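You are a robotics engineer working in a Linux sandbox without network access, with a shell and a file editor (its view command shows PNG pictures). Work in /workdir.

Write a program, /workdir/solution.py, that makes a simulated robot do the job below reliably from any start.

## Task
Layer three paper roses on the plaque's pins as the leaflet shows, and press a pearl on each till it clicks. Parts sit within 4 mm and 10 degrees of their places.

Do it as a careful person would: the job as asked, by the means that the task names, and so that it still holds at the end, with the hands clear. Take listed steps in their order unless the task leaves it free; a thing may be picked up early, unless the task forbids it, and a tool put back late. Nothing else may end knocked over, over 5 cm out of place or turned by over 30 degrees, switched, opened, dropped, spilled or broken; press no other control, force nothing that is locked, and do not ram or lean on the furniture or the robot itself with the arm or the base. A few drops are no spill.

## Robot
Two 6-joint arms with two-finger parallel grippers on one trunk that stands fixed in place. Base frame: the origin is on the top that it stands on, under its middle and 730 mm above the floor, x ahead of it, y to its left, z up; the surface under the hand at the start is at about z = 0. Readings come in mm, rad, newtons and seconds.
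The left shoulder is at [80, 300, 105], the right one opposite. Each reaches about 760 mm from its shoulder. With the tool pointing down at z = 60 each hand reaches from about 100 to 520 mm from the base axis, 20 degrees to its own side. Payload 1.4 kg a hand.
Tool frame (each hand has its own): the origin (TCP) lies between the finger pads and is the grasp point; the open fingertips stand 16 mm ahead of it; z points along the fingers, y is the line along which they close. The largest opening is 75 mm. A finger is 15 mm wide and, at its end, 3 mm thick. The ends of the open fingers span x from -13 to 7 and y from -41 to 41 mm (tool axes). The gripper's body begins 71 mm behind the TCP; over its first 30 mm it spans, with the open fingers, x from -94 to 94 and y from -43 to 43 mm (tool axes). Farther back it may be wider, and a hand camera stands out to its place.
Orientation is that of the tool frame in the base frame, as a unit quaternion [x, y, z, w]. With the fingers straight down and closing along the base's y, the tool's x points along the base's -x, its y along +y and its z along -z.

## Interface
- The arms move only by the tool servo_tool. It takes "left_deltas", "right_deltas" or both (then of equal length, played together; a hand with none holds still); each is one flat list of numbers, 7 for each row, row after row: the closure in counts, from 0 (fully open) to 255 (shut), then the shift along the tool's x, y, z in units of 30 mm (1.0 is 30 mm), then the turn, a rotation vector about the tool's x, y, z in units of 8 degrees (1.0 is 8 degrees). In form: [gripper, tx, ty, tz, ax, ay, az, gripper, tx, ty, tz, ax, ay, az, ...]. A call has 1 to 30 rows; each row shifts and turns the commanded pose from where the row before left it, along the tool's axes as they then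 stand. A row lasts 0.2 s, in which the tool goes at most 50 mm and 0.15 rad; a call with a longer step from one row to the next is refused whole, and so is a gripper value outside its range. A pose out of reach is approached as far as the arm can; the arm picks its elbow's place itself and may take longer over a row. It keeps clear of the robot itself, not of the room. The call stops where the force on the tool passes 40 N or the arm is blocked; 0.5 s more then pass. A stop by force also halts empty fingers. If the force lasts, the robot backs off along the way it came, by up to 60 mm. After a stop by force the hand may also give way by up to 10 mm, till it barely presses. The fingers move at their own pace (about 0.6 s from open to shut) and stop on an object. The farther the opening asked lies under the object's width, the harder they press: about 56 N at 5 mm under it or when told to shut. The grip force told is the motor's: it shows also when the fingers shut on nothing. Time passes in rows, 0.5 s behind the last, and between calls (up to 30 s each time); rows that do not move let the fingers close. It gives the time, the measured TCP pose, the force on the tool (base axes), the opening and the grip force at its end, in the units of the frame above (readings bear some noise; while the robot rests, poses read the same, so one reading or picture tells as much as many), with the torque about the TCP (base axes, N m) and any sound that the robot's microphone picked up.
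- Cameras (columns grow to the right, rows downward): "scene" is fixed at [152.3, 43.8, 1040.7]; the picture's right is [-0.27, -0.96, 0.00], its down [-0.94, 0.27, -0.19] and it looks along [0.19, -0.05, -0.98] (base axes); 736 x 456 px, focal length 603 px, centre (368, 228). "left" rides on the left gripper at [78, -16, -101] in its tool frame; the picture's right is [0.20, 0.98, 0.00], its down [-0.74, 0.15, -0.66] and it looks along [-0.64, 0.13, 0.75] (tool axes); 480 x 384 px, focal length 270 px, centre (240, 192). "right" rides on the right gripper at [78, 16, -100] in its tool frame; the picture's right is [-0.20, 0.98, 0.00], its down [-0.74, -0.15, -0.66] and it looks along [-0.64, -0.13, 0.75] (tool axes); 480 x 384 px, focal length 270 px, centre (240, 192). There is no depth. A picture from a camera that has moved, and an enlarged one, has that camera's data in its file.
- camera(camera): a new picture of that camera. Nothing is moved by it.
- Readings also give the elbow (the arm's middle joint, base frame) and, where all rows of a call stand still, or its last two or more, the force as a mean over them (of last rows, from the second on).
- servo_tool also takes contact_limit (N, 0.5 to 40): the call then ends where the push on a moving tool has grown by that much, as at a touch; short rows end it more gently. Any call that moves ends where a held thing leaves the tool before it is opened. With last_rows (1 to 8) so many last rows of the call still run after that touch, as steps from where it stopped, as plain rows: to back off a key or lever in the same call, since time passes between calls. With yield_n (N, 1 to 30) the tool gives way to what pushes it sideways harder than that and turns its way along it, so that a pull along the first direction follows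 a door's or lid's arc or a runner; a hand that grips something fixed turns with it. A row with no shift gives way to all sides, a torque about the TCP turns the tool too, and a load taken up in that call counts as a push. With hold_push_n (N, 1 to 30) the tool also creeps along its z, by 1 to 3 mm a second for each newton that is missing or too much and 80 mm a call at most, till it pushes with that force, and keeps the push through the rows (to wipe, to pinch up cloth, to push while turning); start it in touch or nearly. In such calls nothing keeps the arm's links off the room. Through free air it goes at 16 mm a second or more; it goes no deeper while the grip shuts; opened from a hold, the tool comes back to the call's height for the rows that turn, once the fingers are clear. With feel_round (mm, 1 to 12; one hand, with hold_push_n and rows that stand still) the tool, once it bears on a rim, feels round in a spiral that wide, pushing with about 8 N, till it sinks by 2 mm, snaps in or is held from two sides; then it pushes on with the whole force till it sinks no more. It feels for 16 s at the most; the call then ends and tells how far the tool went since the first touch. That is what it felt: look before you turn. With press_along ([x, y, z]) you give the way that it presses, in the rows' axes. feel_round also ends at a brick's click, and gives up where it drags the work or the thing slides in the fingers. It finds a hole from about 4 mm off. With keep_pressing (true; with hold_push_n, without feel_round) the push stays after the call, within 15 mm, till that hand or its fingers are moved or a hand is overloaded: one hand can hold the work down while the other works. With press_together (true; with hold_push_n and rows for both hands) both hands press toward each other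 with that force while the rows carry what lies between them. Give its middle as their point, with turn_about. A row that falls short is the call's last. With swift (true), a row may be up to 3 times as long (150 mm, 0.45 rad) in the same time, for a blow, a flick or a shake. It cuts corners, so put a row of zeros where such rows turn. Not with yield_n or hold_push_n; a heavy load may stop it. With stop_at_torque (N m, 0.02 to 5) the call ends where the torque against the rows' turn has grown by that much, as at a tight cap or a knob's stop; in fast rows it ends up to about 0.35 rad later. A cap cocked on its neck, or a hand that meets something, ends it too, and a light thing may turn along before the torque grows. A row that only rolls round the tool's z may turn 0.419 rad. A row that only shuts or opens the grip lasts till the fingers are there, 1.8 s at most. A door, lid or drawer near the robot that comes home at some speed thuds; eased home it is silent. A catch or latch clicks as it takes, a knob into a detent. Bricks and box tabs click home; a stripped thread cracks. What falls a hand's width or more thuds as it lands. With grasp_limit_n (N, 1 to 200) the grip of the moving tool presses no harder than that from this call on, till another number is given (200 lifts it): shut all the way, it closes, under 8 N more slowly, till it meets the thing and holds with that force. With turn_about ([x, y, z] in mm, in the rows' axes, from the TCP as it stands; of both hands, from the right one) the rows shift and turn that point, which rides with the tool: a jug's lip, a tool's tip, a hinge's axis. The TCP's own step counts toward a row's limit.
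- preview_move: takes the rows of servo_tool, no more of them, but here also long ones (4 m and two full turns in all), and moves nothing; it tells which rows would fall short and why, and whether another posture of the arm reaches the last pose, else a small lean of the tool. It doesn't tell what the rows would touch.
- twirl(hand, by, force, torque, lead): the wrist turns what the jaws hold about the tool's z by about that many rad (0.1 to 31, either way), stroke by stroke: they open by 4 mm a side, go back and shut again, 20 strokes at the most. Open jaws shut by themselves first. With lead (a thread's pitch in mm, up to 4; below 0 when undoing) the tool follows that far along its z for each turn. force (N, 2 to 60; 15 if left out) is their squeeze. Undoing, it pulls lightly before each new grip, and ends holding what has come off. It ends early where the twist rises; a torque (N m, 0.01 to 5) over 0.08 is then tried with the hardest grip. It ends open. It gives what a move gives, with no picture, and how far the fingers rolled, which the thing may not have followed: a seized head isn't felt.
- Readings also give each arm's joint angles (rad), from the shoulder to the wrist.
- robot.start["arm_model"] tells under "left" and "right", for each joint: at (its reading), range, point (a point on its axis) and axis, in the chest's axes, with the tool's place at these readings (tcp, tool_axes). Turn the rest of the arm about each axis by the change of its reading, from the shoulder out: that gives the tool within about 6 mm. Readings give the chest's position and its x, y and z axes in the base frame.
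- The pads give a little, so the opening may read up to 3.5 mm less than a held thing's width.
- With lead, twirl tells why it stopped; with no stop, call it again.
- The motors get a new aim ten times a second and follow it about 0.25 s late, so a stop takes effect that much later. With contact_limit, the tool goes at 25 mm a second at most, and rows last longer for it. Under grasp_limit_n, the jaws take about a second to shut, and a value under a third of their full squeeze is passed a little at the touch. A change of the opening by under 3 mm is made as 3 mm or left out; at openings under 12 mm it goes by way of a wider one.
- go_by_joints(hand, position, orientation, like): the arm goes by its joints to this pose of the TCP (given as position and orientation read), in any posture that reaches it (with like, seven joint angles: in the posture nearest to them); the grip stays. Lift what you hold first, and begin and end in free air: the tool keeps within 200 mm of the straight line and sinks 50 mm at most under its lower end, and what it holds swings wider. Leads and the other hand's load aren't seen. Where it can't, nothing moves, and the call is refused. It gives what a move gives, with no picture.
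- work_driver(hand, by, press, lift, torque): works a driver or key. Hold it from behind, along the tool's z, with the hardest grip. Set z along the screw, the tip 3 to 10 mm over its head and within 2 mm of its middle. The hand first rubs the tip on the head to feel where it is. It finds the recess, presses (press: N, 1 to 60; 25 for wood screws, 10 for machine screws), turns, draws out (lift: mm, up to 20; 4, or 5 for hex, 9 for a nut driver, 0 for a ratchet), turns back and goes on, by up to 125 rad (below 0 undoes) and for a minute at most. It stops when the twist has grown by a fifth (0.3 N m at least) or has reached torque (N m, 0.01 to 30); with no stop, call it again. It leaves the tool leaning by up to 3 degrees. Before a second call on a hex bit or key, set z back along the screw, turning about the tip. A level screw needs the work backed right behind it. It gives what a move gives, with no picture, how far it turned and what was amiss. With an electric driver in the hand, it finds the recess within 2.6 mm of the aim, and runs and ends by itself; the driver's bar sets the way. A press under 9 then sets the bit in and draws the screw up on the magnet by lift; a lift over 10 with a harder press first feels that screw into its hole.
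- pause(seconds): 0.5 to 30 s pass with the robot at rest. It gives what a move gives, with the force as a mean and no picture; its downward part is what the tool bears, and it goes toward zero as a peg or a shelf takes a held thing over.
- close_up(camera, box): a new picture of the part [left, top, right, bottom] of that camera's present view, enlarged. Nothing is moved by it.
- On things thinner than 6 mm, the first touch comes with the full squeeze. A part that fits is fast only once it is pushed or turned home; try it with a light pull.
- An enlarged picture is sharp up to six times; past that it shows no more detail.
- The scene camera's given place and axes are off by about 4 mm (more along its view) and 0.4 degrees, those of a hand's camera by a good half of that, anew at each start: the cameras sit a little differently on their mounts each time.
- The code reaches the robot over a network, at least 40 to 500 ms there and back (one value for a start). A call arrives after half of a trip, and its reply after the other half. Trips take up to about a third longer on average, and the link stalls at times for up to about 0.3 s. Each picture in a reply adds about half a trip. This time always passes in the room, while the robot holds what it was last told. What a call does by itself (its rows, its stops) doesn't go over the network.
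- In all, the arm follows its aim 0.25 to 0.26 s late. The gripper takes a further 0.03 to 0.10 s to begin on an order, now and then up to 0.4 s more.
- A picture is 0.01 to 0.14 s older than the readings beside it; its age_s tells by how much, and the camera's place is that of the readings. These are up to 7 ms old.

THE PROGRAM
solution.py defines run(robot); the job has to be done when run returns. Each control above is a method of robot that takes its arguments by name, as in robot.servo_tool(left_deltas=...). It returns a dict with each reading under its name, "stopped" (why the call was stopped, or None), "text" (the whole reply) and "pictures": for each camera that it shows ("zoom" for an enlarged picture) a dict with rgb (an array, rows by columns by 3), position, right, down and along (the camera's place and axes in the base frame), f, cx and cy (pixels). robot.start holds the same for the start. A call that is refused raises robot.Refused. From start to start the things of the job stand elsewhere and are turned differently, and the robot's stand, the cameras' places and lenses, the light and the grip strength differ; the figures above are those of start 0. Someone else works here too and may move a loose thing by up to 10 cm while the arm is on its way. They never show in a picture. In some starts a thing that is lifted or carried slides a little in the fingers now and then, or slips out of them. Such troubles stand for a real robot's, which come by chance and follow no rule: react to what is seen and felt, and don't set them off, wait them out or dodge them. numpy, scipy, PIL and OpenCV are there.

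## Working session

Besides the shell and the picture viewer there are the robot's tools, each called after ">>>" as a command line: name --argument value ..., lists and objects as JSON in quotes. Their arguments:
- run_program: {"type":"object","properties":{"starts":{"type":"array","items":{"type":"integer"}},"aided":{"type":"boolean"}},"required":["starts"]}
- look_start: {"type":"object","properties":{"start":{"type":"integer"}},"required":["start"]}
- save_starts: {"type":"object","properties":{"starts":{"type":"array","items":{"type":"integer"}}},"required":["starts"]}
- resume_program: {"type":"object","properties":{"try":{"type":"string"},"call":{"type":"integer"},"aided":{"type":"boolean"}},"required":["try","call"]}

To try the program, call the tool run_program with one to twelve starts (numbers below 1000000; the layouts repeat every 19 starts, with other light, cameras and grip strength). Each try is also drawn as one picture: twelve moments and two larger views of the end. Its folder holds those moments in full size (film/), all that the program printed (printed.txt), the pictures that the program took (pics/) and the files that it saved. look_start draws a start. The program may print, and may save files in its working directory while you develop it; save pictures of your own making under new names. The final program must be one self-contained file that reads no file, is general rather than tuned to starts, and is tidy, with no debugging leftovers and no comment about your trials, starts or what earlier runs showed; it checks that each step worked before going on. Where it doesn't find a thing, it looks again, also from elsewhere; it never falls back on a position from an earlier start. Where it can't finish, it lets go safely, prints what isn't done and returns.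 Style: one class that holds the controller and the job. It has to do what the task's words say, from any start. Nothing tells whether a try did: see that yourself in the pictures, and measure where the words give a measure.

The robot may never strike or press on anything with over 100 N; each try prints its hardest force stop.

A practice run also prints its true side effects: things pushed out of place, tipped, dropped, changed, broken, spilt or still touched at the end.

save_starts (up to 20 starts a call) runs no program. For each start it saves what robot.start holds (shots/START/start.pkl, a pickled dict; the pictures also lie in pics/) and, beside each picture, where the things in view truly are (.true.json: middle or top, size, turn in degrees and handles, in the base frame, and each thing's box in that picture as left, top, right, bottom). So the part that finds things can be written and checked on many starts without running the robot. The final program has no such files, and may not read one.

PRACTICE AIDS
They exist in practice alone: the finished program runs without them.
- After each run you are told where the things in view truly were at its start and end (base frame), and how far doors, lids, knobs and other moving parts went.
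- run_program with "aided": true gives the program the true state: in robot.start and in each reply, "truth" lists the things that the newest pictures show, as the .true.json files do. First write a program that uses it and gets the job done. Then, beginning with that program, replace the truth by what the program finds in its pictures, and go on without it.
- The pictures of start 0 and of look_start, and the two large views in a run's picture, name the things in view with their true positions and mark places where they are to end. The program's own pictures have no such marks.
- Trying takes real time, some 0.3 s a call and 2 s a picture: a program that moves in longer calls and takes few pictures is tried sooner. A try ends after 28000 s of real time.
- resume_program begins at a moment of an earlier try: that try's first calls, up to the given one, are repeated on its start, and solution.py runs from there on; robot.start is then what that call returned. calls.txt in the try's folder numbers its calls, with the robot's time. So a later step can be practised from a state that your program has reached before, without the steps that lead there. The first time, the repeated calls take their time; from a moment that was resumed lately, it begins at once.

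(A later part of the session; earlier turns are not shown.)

```bash
cd /workdir && ls && cat build.sh && wc -l src/*.py && cat src/a_head.py src/b_arm.py
```

```text
__pycache__
build.sh
core.py
dev.py
grid.py
kin.py
lib.py
lm.py
mont.py
pics
rp.py
runs
s012.py
s014.py
shots
solution.py
src
start0
t1.py
t10.py
t11.py
t12.py
t13.py
t14.py
t15.py
t16.py
t17.py
t18.py
t19.py
t2.py
t20.py
t21.py
t22.py
t23.py
t24.py
t25.py
t26.py
t27.py
t28.py
t29.py
t3.py
t30.py
t31.py
t32.py
t33.py
t34.py
t35.py
t36.py
t4.py
t5.py
t6.py
t7.py
t8.py
t9.py
tmp
cd /workdir; cat src/[a-y]_*.py > core.py
  200 src/a_head.py
  216 src/b_arm.py
  280 src/c_see.py
   18 src/d_hole.py
  202 src/d_parts.py
  143 src/e_plan.py
   79 src/f_round.py
  160 src/g_hold.py
   80 src/h_job.py
    9 src/y_tmp.py
 1387 total
"""Layer three paper roses on the plaque's pins and press a pearl on each.

The hand cameras find their true place from the grid of the mat, which corrects the soft arms.
Lengths are in mm and angles in rad, in a frame that is tied to the mat's grid.
"""
from types import SimpleNamespace as Record

import cv2
import numpy as np
from scipy import ndimage
from scipy.spatial.transform import Rotation

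SIDES = ("left", "right")
UP = np.array([0.0, 0.0, 1.0])

# The mat, the plaque and its pins (in the plaque's frame, from left to right).
MAT_TOP, GRID = 9.0, 20.0
MAT_HALF = np.array([160.0, 380.0])
PLAQUE_EDGE, PLAQUE_TOP, PIN_TOP = 22.15, 23.0, 53.0
PLAQUE_HALF = np.array([62.0, 114.85])
PINS = np.array([[12.0, 72.0], [24.0, 0.0], [12.0, -72.0]])
# The leaflet stands behind the mat and leans back: its foot from the mat's middle, half its width, its slope.
LEAFLET_FOOT, LEAFLET_HALF, LEAFLET_SLOPE = 186.0, 215.0, 0.36

# The leaflet's recipe: the kinds in their order, and the roses' colours from left to right.
STEPS = ("leaf", "large", "medium", "small", "pearl")
ROSES = ("pink", "yellow", "teal")
KINDS_OF_COLOUR = dict(green=STEPS[:1], pink=STEPS[1:4], teal=STEPS[1:4], yellow=STEPS[1:], white=STEPS[4:])
# Outlines of the parts (radius, height above the base), and their widths between the pads.
PROFILES = dict(leaf=((7.5, 0), (29.5, 8)), large=((7.5, 0), (17, 5), (24, 11.5)), medium=((7.5, 0), (14, 6), (18.2, 12.5)),
                small=((7.3, 0), (11, 7), (12.4, 13)), pearl=((6.25, 0), (6.25, 7.5), (7, 13.2), (5.9, 16), (3.6, 17.5), (0.5, 18)))
WIDTHS = dict(leaf=58.0, large=47.0, medium=36.0, small=25.0, pearl=14.0)
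SQUEEZE = dict(leaf=4, large=4, medium=4, small=4, pearl=20)
# Up to this lean of the tool, in degrees, its camera still sees the hole of a held part.
HOLE_IN_VIEW = dict(leaf=24, large=20, medium=12, small=4, pearl=12)
NAMES = dict(leaf="leaf layer", large="large petal layer", medium="medium petal layer", small="small petal layer", pearl="pearl")
# Heights above a part's base: its middle, a layer's hub, the next layer's base, a pearl's sleeve and its top.
MIDDLE, HUB, PITCH, SLEEVE, PEARL = 7.0, 4.5, 5.5, 7.5, 18.0
HOLE = 2.55

# The gripper, in its tool frame: straight pieces of one finger's outline, with sample counts.
TIP = 16.0
FINGER_OUTLINE = (((-7.0, -0.1, 14.3), (-46.7, 2.1, -29.8), 14), ((5.7, 2.5, 16.4), (6.0, 7.0, -8.1), 10),
                  ((6.2, 8.8, -15.2), (6.3, 19.8, -41.6), 12), ((6.7, 2.1, 13.9), (4.1, 2.6, 17.8), 4),
                  ((4.8, 0.3, 16.0), (-2.4, 0.2, 15.8), 5))
FULL_OPENING, SPARE_OPENING = 75.0, 14.0
LEANS = np.radians([-36, -32, -28, -22, -15, -8, 0, 4, 8, 12, 16, 20, 24, 28, 32, 36])
CLEAR_HEIGHT = 80.0
# Where each hand looks first: distance from its arm's foot, degrees to its own side, height, lean.
FIRST_LOOKS = ((360, -20, 115, 0), (370, -45, 115, 0), (210, -65, 115, -8), (140, -35, 110, -10), (140, 25, 125, -5), (250, 15, 135, 0))

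# How far a joint trails its aim through friction, before anything is learnt.
FRICTION = np.array([0.006, 0.023, 0.019, 0.015, 0.012, 0.015])
FRICTION_BIAS = np.array([0.0, -0.005, 0.002, -0.001, 0.0, 0.0])
# Spread of the arm's errors: joint zeros, sag, play, base place, camera mount, local remainder.
ERROR_SPREAD = np.r_[[0.012, 0.015, 0.025, 0.04, 0.03, 0.05], [1e-6, 0.006, 0.015, 0.02, 0.008, 1e-6], [0.0008] * 6,
                     [40.0, 40.0, 2.5], [0.7] * 3, [0.003] * 3, [0.7] * 3, [0.003] * 3]
ERROR_MEAN = np.r_[[0, -0.01, 0, 0, 0, 0], [0, 0.012, 0, 0.05, 0.005, 0],
                   [-0.003, -0.0015, -0.0005, -0.001, -0.002, -0.001], [0] * 15]


def frame(rotation=None, position=(0.0, 0.0, 0.0)):
    pose = np.eye(4)
    if rotation is not None:
        pose[:3, :3] = rotation
    pose[:3, 3] = position
    return pose


def turn(vector):
    return cv2.Rodrigues(np.asarray(vector, float))[0]


def turn_vector(rotation):
    return Rotation.from_matrix(rotation).as_rotvec()


def inverse(pose):
    return frame(pose[:3, :3].T, -pose[:3, :3].T @ pose[:3, 3])


def carry(pose, points):
    return np.asarray(points, float) @ pose[:3, :3].T + pose[:3, 3]


def difference(pose, other):
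    """The shift and the turn, in outer axes, that lead from other to pose."""
    return np.r_[pose[:3, 3] - other[:3, 3], turn_vector(pose[:3, :3] @ other[:3, :3].T)]


def nudged(pose, step):
    return frame(turn(step[3:6]) @ pose[:3, :3], pose[:3, 3] + step[:3])


def unit(vectors):
    return vectors / np.linalg.norm(vectors, axis=-1, keepdims=True)


def square_up(matrix):
    left, _, right = np.linalg.svd(np.asarray(matrix, float))
    return left @ right


def attitude(heading, lean):
    """Tool orientation with the camera behind the fingers, which lean from straight down toward the heading."""
    return turn([0, 0, heading]) @ turn([0, -lean, 0]) @ np.diag([-1.0, 1.0, -1.0])


def pose_with(rotation, place, point=(0.0, 0.0, TIP)):
    """Tool pose that brings a point of the tool, by default between the fingertips, to a place."""
    return frame(rotation, place - rotation @ point)


def circle(radius, count=48):
    angle = np.arange(count) * 2 * np.pi / count
    return radius * np.c_[np.cos(angle), np.sin(angle), np.zeros(count)]


def box_distance(offsets, half):
    """Distance of points from the edge of a centred rectangle; below zero inside."""
    beyond = abs(offsets) - half
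    return np.linalg.norm(np.maximum(beyond, 0), axis=-1) + np.minimum(beyond.max(-1), 0)


def standing(axes):
    """Rotations that tip the z axis over to these directions."""
    hinge = np.cross(UP, axes + np.array([1e-9, 0, 0]))
    angle = np.arccos(np.clip(axes[..., 2:], -1, 1))
    return Rotation.from_rotvec(unit(hinge) * angle).as_matrix()


def skin(kind):
    """Points all over a part's hull, from its middle, and their normals, as long as their share of the area."""
    corners = np.array([(0, 0), *PROFILES[kind], (0, PROFILES[kind][-1][1])], float)
    spacing, points, normals = 0.9 + WIDTHS[kind] / 25, [], []
    for first, last in zip(corners, corners[1:]):
        outward, upward = last - first
        area = np.pi * (first[0] + last[0]) * np.hypot(outward, upward)
        index = np.arange(int(area / spacing ** 2) + 1) + 0.5
        share = index / len(index)
        if outward:
            share = (np.sqrt(first[0] ** 2 + share * (last[0] ** 2 - first[0] ** 2)) - first[0]) / outward
        spokes = np.c_[np.cos(2.4 * index), np.sin(2.4 * index), 0 * index]
        points.append((first[0] + share * outward)[:, None] * spokes + np.outer(first[1] + share * upward - MIDDLE, UP))
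        normals.append(unit(upward * spokes - outward * UP) * area / len(index))
    return np.vstack(points), np.vstack(normals)


def project(view, points, pose=None):
    local = carry(inverse(view.pose if pose is None else pose), points)
    return local[..., :2] / np.maximum(local[..., 2:], 1.0) * view.focal + view.centre


def rays(view, pixels, pose=None):
    flat = (np.asarray(pixels, float) - view.centre) / view.focal
    return np.concatenate([flat, np.ones(flat.shape[:-1] + (1,))], -1) @ (view.pose if pose is None else pose)[:3, :3].T


def on_level(view, pixels, height):
    ray = rays(view, pixels)
    return view.pose[:3, 3] + ray * (height - view.pose[2, 3]) / np.minimum(ray[..., 2:], -1e-3)


def sample(image, pixels):
    """The image's values at any array of pixel places; zero outside."""
    flat = np.asarray(pixels, np.float32).reshape(-1, 2)
    padded = np.zeros((-(-len(flat) // 1024) * 1024, 2), np.float32)
    padded[:len(flat)] = flat
    values = cv2.remap(image, padded.reshape(-1, 1024, 2), None, cv2.INTER_LINEAR)
    return values.reshape((-1,) + image.shape[2:])[:len(flat)].reshape(np.shape(pixels)[:-1] + image.shape[2:])


def widened(mask, radius):
    return cv2.distanceTransform((~mask).astype(np.uint8), cv2.DIST_L2, 5) <= radius


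def opened(mask, radius):
    """What is left of a mask where a disc of this radius fits into it."""
    return widened(~widened(~mask, radius), radius) & mask


def slopes(view, blur):
    """Gradients of brightness and of two hues, along the columns and along the rows."""
    level = np.log(view.rgb.astype(np.float32) + 10)
    level = np.dstack([level.mean(2), level[..., 0] - level[..., 2], level[..., 0] - level[..., 1]])
    return [ndimage.gaussian_filter(level, (blur, blur, 0), order=order) for order in ((0, 1, 0), (1, 0, 0))]


def edge_strength(gradients, pixels, normals):
    across = sample(gradients[0], pixels) * normals[..., :1] + sample(gradients[1], pixels) * normals[..., 1:]
    return np.linalg.norm(across, axis=-1)


def outline(view, points, tangents, pose=None):
    """Pixels of points on a curve, and the curve's normals there."""
    pixels = project(view, points, pose)
    along = unit(project(view, points + 0.01 * unit(tangents), pose) - pixels + 1e-9)
    return pixels, along[..., ::-1] * [1, -1]


class RoseJob:
    # ---------------------------------------------------------------- the arms

    def new_hand(self, side):
        start = self.robot.start
        model, real = start["arm_model"][side], [0, 1, 3, 4, 5, 6]
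        chest = np.array(start["chest position"])
        hand = Record(side=side, zero=np.array(model["at"])[real], limits=np.array(model["range"])[real],
                      points=np.array(model["point"])[real] + chest, axes=unit(np.array(model["axis"])[real]),
                      rest=frame(square_up(np.transpose(model["tool_axes"])), model["tcp"] + chest),
                      errors=ERROR_MEAN.copy(), doubt=np.diag(ERROR_SPREAD ** 2),
                      friction=np.array([-FRICTION, FRICTION]) + FRICTION_BIAS, play=np.zeros(6), stuck=np.zeros(6), grip=0, load=None,
                      mat_colour=np.array([120.0, 100.0, 100.0]), knows_mat=False, parked=False, adrift=False)
        hand.joints = self.joints_of(hand, start)
        hand.aim = hand.joints.copy()
        hand.opening = start[side + "_opening"]
        hand.mount = inverse(self.chain(hand, hand.joints)[0]) @ self.view_of(start["pictures"][side]).pose
        hand.told_mount = hand.mount
        return hand

    @staticmethod
    def chain(hand, joints):
        """Pose of the tool at these joint angles, and its Jacobian."""
        rotation, shift = np.eye(3), np.zeros(3)
        points, axes = np.empty((6, 3)), np.empty((6, 3))
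        for index, (axis, point, angle) in enumerate(zip(hand.axes, hand.points, joints - hand.zero)):
            points[index], axes[index] = rotation @ point + shift, rotation @ axis
            rotation = rotation @ turn(axis * angle)
            shift = points[index] - rotation @ point
        pose = frame(rotation, shift) @ hand.rest
        return pose, np.vstack([np.cross(axes, pose[:3, 3] - points).T, axes.T])

    def joints_of(self, hand, reply):
        """Joint angles of a reply, sharpened by its finer reading of the tool's place."""
        joints = np.delete(reply[hand.side + "_joint angles"], 2)
        pose, jacobian = self.chain(hand, joints)
        lever = jacobian[:3]
        miss = reply[hand.side + "_position"] - pose[:3, 3]
        return joints + lever.T @ np.linalg.solve(lever @ lever.T + 1e4 * np.eye(3), miss)

    def bending(self, hand, joints):
        """How the joint errors (zeros, sag under weight, play) add to the joint angles."""
        pose, jacobian = self.chain(hand, joints)
        weight = -(jacobian[2] + np.cross(jacobian[3:].T, pose[:3, :3] @ [-40, 0, -130])[:, 2]) / 400
        return np.hstack([np.eye(6), np.diag(weight), np.diag(hand.play)])

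    def tool(self, hand, joints=None):
        """True pose of the tool, as far as the arm's errors are known."""
        joints = hand.joints if joints is None else joints
        pose = self.chain(hand, joints + self.bending(hand, joints) @ hand.errors[:18])[0]
        return nudged(pose, hand.errors[27:] + np.r_[hand.errors[18:21], 0, 0, 0])

    def camera(self, hand):
        """True pose of the hand's camera, and how it depends on the arm's errors."""
        tool = self.tool(hand)
        pose = tool @ nudged(hand.mount, hand.errors[21:27])
        swing = np.eye(6)
        swing[:3, 3:] = np.cross(pose[:3, 3] - tool[:3, 3], np.eye(3))
        joints = swing @ self.chain(hand, hand.joints)[1] @ self.bending(hand, hand.joints)
        return pose, np.hstack([joints, np.eye(6)[:, :3], np.kron(np.eye(2), tool[:3, :3]), swing])

    def learn(self, hand, pose, certainty):
        """Kalman update of the arm's errors from a camera pose with its information matrix."""
        before, doubt = hand.errors.copy(), hand.doubt
        for _ in range(3):
            expected, effect = self.camera(hand)
            gain = doubt @ effect.T @ np.linalg.solve(certainty @ effect @ doubt @ effect.T + np.eye(6), certainty)
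            hand.errors = before + gain @ (difference(pose, expected) + effect @ (hand.errors - before))
        hand.doubt = doubt - gain @ effect @ doubt

    def reach(self, hand, pose, margin=0.06):
        """Joint readings at which the tool truly has this pose; None if it is out of reach."""
        goal = nudged(pose, -hand.errors[27:] - np.r_[hand.errors[18:21], 0, 0, 0])
        outward = goal[:2, 3] - hand.points[0, :2]
        bearing = np.arctan2(outward[1], outward[0])
        roll = (np.arctan2(-goal[0, 1], goal[1, 1]) - bearing + np.pi) % (2 * np.pi) - np.pi
        joints = np.array([-bearing, 0.3, 1.5, 1.0, np.pi / 2, roll])
        for _ in range(14):
            now, jacobian = self.chain(hand, joints)
            step = np.linalg.lstsq(jacobian, difference(goal, now), rcond=None)[0]
            joints = joints + step / max(1.0, abs(step).max() / 0.5)
            if abs(step).max() < 1e-3:
                joints = joints - self.bending(hand, joints - hand.errors[:6]) @ hand.errors[:18]
                inside = (joints > hand.limits[:, 0] + margin) & (joints < hand.limits[:, 1] - margin)
                return joints if inside.all() and joints[2] > 0.35 else None
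        return None

    def reach_leaning(self, hand, pose):
        """Like reach, but the tool leans outward about its fingertips as far as it must."""
        tips = carry(pose, [0, 0, TIP])
        axis = np.cross(unit(np.r_[tips[:2] - hand.points[0, :2], 0]), UP)
        for lean in np.radians([0, 1, 2, 4, 6, 9, 12, 16, 20, 25, 30, 36]):
            joints = self.reach(hand, pose_with(turn(axis * lean) @ pose[:3, :3], tips), 0.04)
            if joints is not None:
                return joints
        return None

    # ---------------------------------------------------------------- moving

    def note(self, reply):
        """Take over a reply's readings."""
        for hand in self.hands.values():
            joints = self.joints_of(hand, reply)
            moved = np.linalg.norm(joints - hand.joints)
            if moved > 0.003:
                fade = np.r_[np.ones(27), np.full(6, np.exp(-0.05 - moved / 0.4))]
                hand.errors = hand.errors * fade
                hand.doubt = hand.doubt * np.outer(fade, fade) + np.diag(ERROR_SPREAD ** 2 * (1 - fade ** 2))
            hand.joints, hand.opening = joints, reply[hand.side + "_opening"]
        self.clicks += any(sound in str(reply.get("heard")) for sound in ("snap", "click"))
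        return reply

    def rows_to(self, hand, aim):
        """Rows that take the commanded pose on to a joint aim."""
        step = inverse(self.chain(hand, hand.aim)[0]) @ self.chain(hand, aim)[0]
        shift, twist = step[:3, 3], turn_vector(step[:3, :3])
        if np.linalg.norm(shift) > 48 or np.linalg.norm(twist) > 0.145:
            return self.rows_to(hand, (hand.aim + aim) / 2) + self.rows_to(hand, aim)
        hand.aim = np.array(aim)
        return [[hand.grip, *(shift / 30), *(twist / np.radians(8))]]

    def play_aims(self, hand, aims, **options):
        """Send joint aims to the arm, one row or more for each."""
        rows = [row for aim in aims for row in self.rows_to(hand, aim)]
        for first in range(0, len(rows), 30):
            deltas = np.round(rows[first:first + 30], 7).ravel().tolist()
            hand.adrift = True
            reply = self.note(self.robot.servo_tool(**{hand.side + "_deltas": deltas}, **options))
            if reply["stopped"]:
                raise RuntimeError(reply["stopped"])
        hand.adrift = False
        if hand.load and hand.opening < hand.load.width - 5:
            raise RuntimeError("the part has slipped out of the fingers")

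    def anchor(self, hand):
        """Make the arm's commanded pose known exactly, by commanding it outright."""
        pose = self.chain(hand, hand.aim)[0]
        self.note(self.robot.go_by_joints(hand=hand.side, position=pose[:3, 3].tolist(), like=np.insert(hand.aim, 2, 0).tolist(),
                                          orientation=Rotation.from_matrix(pose[:3, :3]).as_quat().tolist()))

    def follow(self, hand, path):
        """Lead the joints along a path, aiming ahead of each by its friction, and leave them slack at its end."""
        start, aims = hand.joints, []
        place, sense = start.copy(), np.zeros(6)
        middle, half = hand.friction.mean(0), np.diff(hand.friction, axis=0)[0] / 2
        for joints in path:
            moving = abs(joints - place) > 0.0008
            sense = np.where(moving, np.sign(joints - place), sense)
            place = np.where(moving, joints, place)
            aims.append(place + middle + sense * half + hand.stuck * (hand.stuck * sense > 0))
        aims = np.clip(aims + aims[-1:] * 2 + [place + middle], *(hand.limits + [0.002, -0.002]).T)
        self.play_aims(hand, aims)
        went = hand.joints - start
        stayed = (abs(went) < 0.0012) & (abs(place - start) < 0.02)
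        hand.stuck = np.where(stayed, np.clip(hand.stuck * (hand.stuck * sense >= 0) + 0.15 * sense * FRICTION,
                                              -0.6 * FRICTION, 0.6 * FRICTION), 0)
        for index in np.flatnonzero(sense * ~stayed):
            lag = np.clip(sense[index] * (aims[-2, index] - hand.joints[index]), 0.4 * FRICTION[index], 1.7 * FRICTION[index])
            side = int(sense[index] > 0)
            hand.friction[side, index] += 0.25 * (sense[index] * lag - hand.friction[side, index])
        hand.play = np.where(sense * ~stayed != 0, sense, hand.play)

    def leg(self, hand, start, end, step=30.0):
        """Joint path that takes the tool straight from start to end, easing in and out."""
        first, last = self.chain(hand, start)[0], self.chain(hand, end)[0]
        length = max(np.linalg.norm(last[:3, 3] - first[:3, 3]) / step, abs(end - start).max() / 0.12)
        share = np.linspace(0, 1, int(1.3 * length) + 3)[1:]
        base = hand.points[0, :2]
        nearest = min(np.linalg.norm(first[:2, 3] - base), np.linalg.norm(last[:2, 3] - base), 280)
        path = []
        for part in share - 0.6 * np.sin(2 * np.pi * share) / (2 * np.pi):
            joints = start + part * (end - start)
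            goal = first[:3, 3] + part * (last[:3, 3] - first[:3, 3])
            goal[:2] = base + (goal[:2] - base) * max(1.0, nearest / np.linalg.norm(goal[:2] - base))
            for _ in range(3):
                pose, jacobian = self.chain(hand, joints)
                spread = np.array([[1, 0, 0, 0, 0, 0], [0, 1, 0, -1, 0, 0], [0, 0, 1, -1, 0, 0]], float).T
                if joints[3] > hand.limits[3, 1] - 0.06:
                    spread[3] = 0
                joints = joints + spread @ np.linalg.solve(jacobian[:3] @ spread, goal - pose[:3, 3])
                joints = np.clip(joints, hand.limits[:, 0] + 0.05, hand.limits[:, 1] - 0.05)
            path.append(joints)
        return path[:-1] + [end]

    def go(self, hand, poses, step=30.0):
        """Take the tool straight through these true poses."""
        path = [hand.joints]
        for pose in poses:
            joints = self.reach_leaning(hand, pose)
            if joints is None:
                raise RuntimeError("a pose is out of reach")
            path += self.leg(hand, path[-1], joints, step)
        self.follow(hand, path[1:])

    def shift(self, hand, point, by):
        """Shift a point that rides with the tool a little, by the shoulder and two wrist joints alone."""
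        tool, jacobian = self.tool(hand), self.chain(hand, hand.joints)[1]
        lever = jacobian[:3] + np.cross(jacobian[3:].T, point - tool[:3, 3]).T
        change = np.zeros(6)
        change[[1, 3, 4]] = np.linalg.solve(lever[:, [1, 3, 4]], by)
        change[abs(change) * np.linalg.norm(lever, axis=0) < [1, 0.7, 1, 0.25, 0.25, 1]] = 0
        self.follow(hand, [hand.joints + change])

    def bear_down(self, hand, most, is_through):
        """Press straight down, harder and harder, by aiming up to so many mm too deep; then ease off."""
        slack, lever = hand.aim, self.chain(hand, hand.joints)[1][2]
        for excess in np.arange(10.0, most + 1, 4.0):
            self.play_aims(hand, [slack - excess * lever / (lever @ lever)] * 3)
            if is_through():
                break
        self.play_aims(hand, [slack] * 2)

    def set_grip(self, hand, opening, rows=1, **options):
        hand.grip = int(round(np.clip(255 * (1 - opening / FULL_OPENING), 0, 255)))
        self.play_aims(hand, [hand.aim] * rows, **options)
```

```bash
cd /workdir && cat src/c_see.py src/d_hole.py
```

```text
    # ---------------------------------------------------------------- the cameras' true places

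    @staticmethod
    def view_of(picture):
        pose = frame(square_up(np.transpose([picture["right"], picture["down"], picture["along"]])), picture["position"])
        return Record(rgb=np.asarray(picture["rgb"]), focal=picture["f"], pose=pose,
                      centre=np.array([picture["cx"], picture["cy"]]) - 0.5)

    def look(self, hand):
        """A picture from the hand, with the camera's true pose."""
        view = self.view_of(self.robot.camera(camera=hand.side)["pictures"][hand.side])
        pose, jacobian = self.chain(hand, hand.joints)
        hand.joints = hand.joints + np.linalg.solve(jacobian, difference(view.pose @ inverse(hand.told_mount), pose))
        self.locate(hand, view)
        return view

    def enlarge(self, hand, view, point, radius):
        """An enlarged picture round a point of the view that the hand still has."""
        size = np.array(view.rgb.shape[1::-1], float)
        half = size / size[1] * max(radius * view.focal / np.linalg.norm(point - view.pose[:3, 3]), size[1] / 12)
        middle = np.clip(project(view, point), half, size - half)
        box = np.r_[middle - half, middle + half].round().tolist()
        close = self.view_of(self.robot.close_up(camera=hand.side, box=box)["pictures"]["zoom"])
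        close.pose, close.side = view.pose, hand.side
        close.scale = close.focal / np.linalg.norm(point - view.pose[:3, 3])
        close.free = self.free_of_gripper(hand, close)
        left, top, right, bottom = map(int, box)
        gain = np.median(close.rgb, (0, 1)) / np.median(view.rgb[top:bottom, left:right], (0, 1))
        close.mat_colour = view.mat_colour * gain
        return close

    @staticmethod
    def finger_outline(opening):
        points, tangents = [], []
        for sign in (-1, 1):
            for first, last, count in FINGER_OUTLINE:
                ends = (np.array([first, last]) + [0, opening / 2, 0]) * [1, sign, 1]
                points.append(np.linspace(ends[0], ends[1], count))
                tangents.append(np.tile(ends[1] - ends[0], (count, 1)))
        return np.vstack(points), np.vstack(tangents)

    def fit_mount(self, hand, views):
        """Find where the camera sits on the gripper from the outline of the open fingers."""
        view, told = views[0], hand.mount
        gradients = [slopes(each, 1.2) for each in views]
        points, tangents = self.finger_outline(FULL_OPENING)

        def strength(pixels, normals):
            return np.mean([np.minimum(edge_strength(each, pixels, normals), 0.12) for each in gradients], 0)

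        shifts = np.mgrid[-7:7.1:0.5, -7:7.1:0.5, -12:12.1:1.0].reshape(3, -1).T @ told[:3, :3].T
        score = strength(project(view, points - shifts[:, None], told), outline(view, points, tangents, told)[1])
        change = np.r_[shifts[np.minimum(score, 0.05).mean(1).argmax()], 0, 0, 0]
        for span in (2.5, 1.5, 1.2, 1.2):
            pixels, normals = outline(view, points, tangents, nudged(told, change))
            offsets = np.linspace(-span, span, 31)
            found = strength(pixels[:, None] + offsets[:, None] * normals[:, None], normals[:, None])
            miss = (found ** 6) @ offsets / ((found ** 6).sum(1) + 1e-15)
            weight = np.minimum(found.max(1) / 0.05, 1) / (1 + (2 * miss / span) ** 2) / 0.4 ** 2
            effect = np.transpose([((project(view, points, nudged(told, change + 1e-4 * each)) - pixels) * normals).sum(1)
                                   for each in np.eye(6)]) / 1e-4
            prior = np.diag([1 / 4.0 ** 2] * 3 + [1 / 0.003 ** 2] * 3)
            change += np.linalg.solve((effect.T * weight) @ effect + prior, (effect.T * weight) @ miss - prior @ change)
        hand.mount = nudged(told, change)

    @staticmethod
    def free_of_gripper(hand, view):
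        """1 where the view shows the room, 0 on its own gripper and at its border."""
        finger = np.array([(7, 0, 16), (7, 3, 16), (-6, 0, 16), (-6, 3, 16), (7, 8, -12), (-30, 0, -12), (7, 0, -12)])
        root = np.array([(7, 8, -12), (-30, 0, -12), (7, 0, -12), (8, 28, -55), (-75, 0, -62), (10, -1, -70), (8, 30, -70)])
        shapes = [(shape + [0, hand.opening / 2, 0]) * [1, sign, 1] for shape in (finger, root) for sign in (-1, 1)]
        shapes.append(np.array([(x, y, z) for x in (-60, 8) for y in (-60, 60) for z in (-68, -90)]))
        free = np.zeros(view.rgb.shape[:2], np.float32)
        free[1:-1, 1:-1] = 1
        for shape in shapes:
            cv2.fillConvexPoly(free, cv2.convexHull(project(view, shape, hand.mount).round().astype(np.int32)), 0)
        return cv2.erode(free, np.ones((5, 5), np.uint8))

    @staticmethod
    def grid_pieces(view):
        """Straight pieces of the mat's light lines: their ends, the axis that they cross, and their lengths."""
        rgb = view.rgb.astype(np.float32)
        level = np.log(rgb.mean(2) + 8)
        du, dv, duu, duv, dvv = (ndimage.gaussian_filter(level, 1.1, order=order)
                                 for order in ((0, 1), (1, 0), (0, 2), (1, 1), (2, 0)))
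        bend = (duu + dvv) / 2 - np.hypot((duu - dvv) / 2, duv)
        angle = np.arctan2(-2 * duv, dvv - duu) / 2
        normal = np.dstack([np.cos(angle), np.sin(angle)])
        offset = -(du * normal[..., 0] + dv * normal[..., 1]) / np.minimum(bend, -1e-6)
        red, green, blue = np.moveaxis(cv2.GaussianBlur(rgb, (0, 0), 2.0), 2, 0)
        ridge = (bend < -0.006) & (abs(duu + dvv - bend) < -0.45 * bend) & (abs(offset) * abs(normal).max(2) < 0.6)
        ridge &= (red > 0.98 * green) & (red < 1.5 * green) & (blue > 0.8 * green) & (blue < 1.12 * red)
        ridge[:3] = ridge[-3:] = ridge[:, :3] = ridge[:, -3:] = False
        rows, columns = np.nonzero(ridge)
        pixels = np.c_[columns, rows] + normal[ridge] * offset[ridge][:, None]
        run = abs(on_level(view, pixels + normal[ridge][:, ::-1] * [1, -1], MAT_TOP) - on_level(view, pixels, MAT_TOP))
        pieces = []
        for axis in (0, 1):
            chosen = (run[:, axis] < 0.58 * run[:, 1 - axis]) & (rays(view, pixels)[:, 2] < -0.2)
            mask = np.zeros(ridge.shape, np.uint8)
            mask[rows[chosen], columns[chosen]] = 1
            count, labels = cv2.connectedComponents(mask)
            label, own = labels[rows[chosen], columns[chosen]], pixels[chosen]
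            size = np.maximum(np.bincount(label, minlength=count), 1)
            middle = np.transpose([np.bincount(label, each, count) / size for each in own.T])
            u, v = (own - middle[label]).T
            uu, uv, vv = (np.bincount(label, each, count) / size for each in (u * u, u * v, v * v))
            long = (uu + vv) / 2 + np.hypot((uu - vv) / 2, uv)
            slant = np.arctan2(2 * uv, uu - vv) / 2
            half = np.c_[np.cos(slant), np.sin(slant)] * np.sqrt(long)[:, None]
            straight = (size >= 7) & (uu + vv - long < 0.35 ** 2)
            pieces.append(np.c_[middle - half, middle + half, np.full(count, axis), np.minimum(size, 40)][straight])
        pieces = np.vstack(pieces)
        return pieces[:, :4].reshape(-1, 2, 2), pieces[:, 4].astype(int), pieces[:, 5]

    @staticmethod
    def rough_grid_pose(view, ends, axis, size):
        """Camera pose from the grid alone, but for whole cells sideways."""
        pose = view.pose.copy()
        along = np.eye(3)[1 - axis]
        for tolerance in (0.1, 0.07, 0.05, 0.03, 0.02, 0.015, 0.01, 0.01):
            sight = rays(view, ends, pose)
            plane = unit(np.cross(sight[:, 0], sight[:, 1]))
            miss, effect = (plane * along).sum(1), np.cross(plane, along)
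            weight = size ** 2 / (1 + (miss / tolerance) ** 2) ** 2
            pose[:3, :3] = turn(-np.linalg.solve((effect.T * weight) @ effect + np.eye(3),
                                                 (effect.T * weight) @ miss)) @ pose[:3, :3]
        sight = rays(view, ends.mean(1), pose)
        spread = sight[:, :2] / np.maximum(-sight[:, 2:], 0.05)
        weight = size * (abs(miss) < 0.04) / (1 + (spread ** 2).sum(1))
        heights = pose[2, 3] - MAT_TOP + np.arange(-25, 25, 0.5)
        waves = np.exp(2j * np.pi * heights[:, None] * spread[np.arange(len(axis)), axis] / GRID)
        phases = np.transpose([waves @ (weight * (axis == each)) for each in (0, 1)])
        best = abs(phases).sum(1).argmax()
        place = -np.angle(phases[best]) * GRID / (2 * np.pi)
        pose[:3, 3] = *(place + np.round((pose[:2, 3] - place) / GRID) * GRID), heights[best] + MAT_TOP
        return pose

    @staticmethod
    def fit_grid(view, ends, axis, size, pose, prior):
        """Refine a camera pose on the grid: the pose, its information matrix and the pieces that fit."""
        pixels, axis, size = ends.reshape(-1, 2), np.repeat(axis, 2), np.repeat(size, 2)
        index, expected = np.arange(len(axis)), view.pose
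        for tolerance in (6, 4, 3, 2, 1.5, 1, 0.7, 0.5, 0.4, 0.4):
            sight = rays(view, pixels, pose)
            fall = np.minimum(sight[:, 2], -0.05)
            depth = (MAT_TOP - pose[2, 3]) / fall
            slide = np.eye(3)[axis] - np.outer(sight[index, axis] / fall, UP)
            scale = view.focal / depth / np.linalg.norm(slide, axis=1)
            miss = ((pose[axis, 3] + sight[index, axis] * depth + GRID / 2) % GRID - GRID / 2) * scale
            effect = np.c_[slide, np.cross(sight * depth[:, None], slide)] * scale[:, None]
            weight = size / 20 / (1 + (miss / tolerance) ** 2) ** 2 / max(0.3, tolerance / 2) ** 2
            certainty = (effect.T * weight) @ effect
            pose = nudged(pose, -np.linalg.solve(certainty + prior,
                                                 (effect.T * weight) @ miss + prior @ difference(pose, expected)))
        return pose, certainty, (abs(miss) < 0.7).reshape(-1, 2).all(1)

    def locate(self, hand, view):
        """Give a hand's view its true pose, and learn the arm's errors from it."""
        view.pose, effect = self.camera(hand)
        view.side, view.opening, view.on_grid = hand.side, hand.opening, np.zeros((0, 2))
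        view.free = self.free_of_gripper(hand, view)
        ends, axis, size = self.grid_pieces(view)
        useful = sample(view.free, ends.mean(1)) > 0.99
        if hand.knows_mat:
            useful &= box_distance(on_level(view, ends.mean(1), MAT_TOP)[:, :2] - self.mat, MAT_HALF) < 0
        ends, axis, size = ends[useful], axis[useful], size[useful]
        doubt = effect @ hand.doubt @ effect.T
        for roughly in (False, True)[int(np.trace(doubt[:3, :3]) > 3.0 ** 2):] if len(axis) >= 10 else ():
            start = self.rough_grid_pose(view, ends, axis, size) if roughly else view.pose
            prior = np.linalg.inv(doubt) / (100 if roughly else 1)
            pose, _, fits = self.fit_grid(view, ends, axis, size, start, prior)
            places = on_level(view, ends.mean(1), MAT_TOP)[:, :2]
            near = np.linalg.norm(places - places[:, None], axis=2) < 1.5 * GRID
            gridded = (near @ (size * fits) > 0.6 * (near @ size)) & (near @ (fits & (axis == 0))) & (near @ (fits & (axis == 1)))
            if (gridded & fits).sum() >= (30 if roughly else 10) and size[gridded].sum() > 0.25 * size.sum():
                pose, certainty, fits = self.fit_grid(view, ends[gridded], axis[gridded], size[gridded], pose, prior)
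                if roughly:
                    pose[:2, 3] -= self.whole_cells(difference(pose, view.pose), doubt)
                self.learn(hand, pose, certainty)
                view.pose = self.camera(hand)[0]
                lines = on_level(view, ends[gridded][fits].mean(1), MAT_TOP)
                view.on_grid = lines[:, :2]
                hand.mat_colour = np.median(sample(view.rgb, project(view, lines + [5, 5, 0])), 0)
                break
        view.mat_colour = hand.mat_colour

    @staticmethod
    def whole_cells(miss, doubt):
        """By how many whole cells a grid pose is off, judged by how the arm's errors hang together."""
        likely = doubt[:2, 2:] @ np.linalg.solve(doubt[2:, 2:], miss[2:])
        return np.round((miss[:2] - likely) / GRID) * GRID

    # ---------------------------------------------------------------- the plaque

    def plaque_frame(self, place=None):
        x, y, angle = self.plaque if place is None else place
        return frame(turn([0, 0, angle]), (x, y, 0))

    def pin(self, index):
        return carry(self.plaque_frame(), [*PINS[index], PIN_TOP])

    def plaque_outline(self, view):
        """Points, in the plaque's frame, where the view sees its top edge right against the mat, and outward normals."""
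        eye = carry(inverse(self.plaque_frame()), view.pose[:3, 3])
        points, normals = [np.zeros((0, 3))], [np.zeros((0, 3))]
        for axis in (0, 1):
            for sign in (-1, 1):
                if sign * eye[axis] < PLAQUE_HALF[axis] + 4:
                    run = np.arange(4 - PLAQUE_HALF[1 - axis], PLAQUE_HALF[1 - axis] - 3, 3.0)
                    edge = np.full((len(run), 3), PLAQUE_EDGE)
                    edge[:, axis], edge[:, 1 - axis] = sign * PLAQUE_HALF[axis], run
                    points.append(edge)
                    normals.append(np.tile(sign * np.eye(3)[axis], (len(run), 1)))
        return np.vstack(points), np.vstack(normals)

    def find_plaque(self, views):
        """Rough place of the plaque: the white rectangle in the views, seen from above."""
        cell, corner = 2.0, np.array([60.0, -400.0])
        places = np.dstack([*np.moveaxis(np.moveaxis(np.mgrid[:260, :400], 0, 2) * cell + corner, 2, 0),
                            np.full((260, 400), PLAQUE_TOP)])
        vote = np.zeros(places.shape[:2], np.float32)
        for view in views:
            pixels = project(view, places)
            white = (sample(view.rgb, pixels) / view.mat_colour).min(2) > 1.4
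            vote += (2 * white - 1) * (sample(view.free, pixels) > 0.99)
        best = (0.0, None)
        for angle in np.radians(np.arange(-45, 46, 1.5)):
            local = abs(np.moveaxis(np.mgrid[-75:76, -75:76], 0, 2) * cell @ turn([0, 0, angle])[:2, :2]) - PLAQUE_HALF
            shape = np.where(local.max(2) < 0, 1.0, np.where(local.max(2) < 14, -2.0, 0.0)).astype(np.float32)
            score = cv2.filter2D(np.sign(vote), -1, shape, borderType=cv2.BORDER_CONSTANT)
            if score.max() > best[0]:
                best = score.max(), np.r_[np.array(np.unravel_index(score.argmax(), score.shape)) * cell + corner, angle]
        return best[1] if best[0] * cell ** 2 > 0.3 * 4 * PLAQUE_HALF.prod() else None

    def track_plaque(self, view):
        """Refine the plaque's place, together with the camera's, on its edges; False if they aren't there."""
        hand = self.hands[view.side]
        effect = self.camera(hand)[1]
        prior = np.zeros((9, 9))
        prior[:6, :6] = np.linalg.inv(effect @ hand.doubt @ effect.T)
        prior[6:, 6:] = np.diag([1 / 3.0 ** 2, 1 / 3.0 ** 2, 1 / 0.03 ** 2])
        points, outward = self.plaque_outline(view)
        level = ndimage.gaussian_filter(view.rgb.min(2).astype(np.float32), 0.7)
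        change = np.zeros(9)

        def pixels_of(change, shift=0.0):
            places = carry(self.plaque_frame(self.plaque + change[6:]), points + shift * outward)
            return project(view, places, nudged(view.pose, change))

        free = sample(view.free, pixels_of(change)) > 0.99
        for span in (9.0, 5.0, 2.5, 2.0):
            pixels = pixels_of(change)
            normals = outline(view, carry(self.plaque_frame(), points), np.cross(UP, outward) @ self.plaque_frame()[:3, :3].T)[1]
            normals *= np.sign(((pixels_of(change, 0.5) - pixels) * normals).sum(1))[:, None]
            offsets = np.arange(-span, span + 0.01, 0.25)
            line = pixels[:, None] + offsets[:, None] * normals[:, None]
            inner, outer = sample(level, line - 0.7 * normals[:, None]), sample(level, line + 0.7 * normals[:, None])
            drop = np.maximum(inner - outer, 0)
            best = drop.argmax(1)
            sharp = drop * (abs(offsets - offsets[best][:, None]) <= 1.0)
            miss = sharp ** 3 @ offsets / ((sharp ** 3).sum(1) + 1e-9)
            edge = pixels + miss[:, None] * normals
            found = free & (sample(level, edge - 2 * normals) > 1.45 * sample(level, edge + 2 * normals) + 4)
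            found &= (best > 0) & (best < len(offsets) - 1)
            effect = np.transpose([((pixels_of(change + 1e-4 * each) - pixels) * normals).sum(1) for each in np.eye(9)]) / 1e-4
            step = np.zeros(9)
            for tolerance in (span, span / 2, span / 4):
                weight = found / (1 + ((miss - effect @ step) / tolerance) ** 2) ** 2 / 0.6 ** 2
                step = np.linalg.solve((effect.T * weight) @ effect + prior, (effect.T * weight) @ miss - prior @ change)
            change += step
        fits = found & (abs(miss - effect @ step) < 0.8)
        view.plaque_fit = [int((fits & (outward[:, axis] != 0)).sum()) for axis in (0, 1)], int(free.sum())
        unmoved = np.linalg.norm(change[6:] * [1, 1, 100]) < 1.0
        if (min(view.plaque_fit[0]) < 6 and not unmoved) or fits.sum() < max(15, 0.35 * free.sum()):
            return False
        self.plaque = self.plaque + change[6:]
        self.learn(hand, nudged(view.pose, change), np.diag([1e4] * 3 + [1e8] * 3))
        view.pose = self.camera(hand)[0]
        return True
    def find_mark(self, close, kind, base, axis, span):
        """Pixel of a part's base, found within span of base by a layer's hole or a pearl's sleeve, and how clear that is."""
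        spokes = circle(1) @ standing(axis).T
        points = base + HOLE * spokes + HUB * axis
        if kind == "pearl":
            sight = close.pose[:3, 3] - base
            spokes = spokes[spokes @ unit(sight - (sight @ axis) * axis) > 0.4]
            points = base + PROFILES[kind][0][0] * np.vstack([spokes, spokes]) + np.repeat([0, SLEEVE], len(spokes))[:, None] * axis
            spokes = np.vstack([spokes, spokes])
        pixels, normals = outline(close, points, np.cross(axis, spokes))
        gradients = slopes(close, 1.3)
        best, usual = np.zeros(2), None
        for width, step in ((span * close.scale, 1.0), (1.5, 0.1)):
            shifts = best + np.mgrid[-width:width + 0.01:step, -width:width + 0.01:step].reshape(2, -1).T
            score = np.sqrt(edge_strength(gradients, pixels + shifts[:, None], normals)).mean(1)
            best, usual = shifts[score.argmax()], usual or np.median(score)
        return project(close, base) + best, score.max() / usual
```

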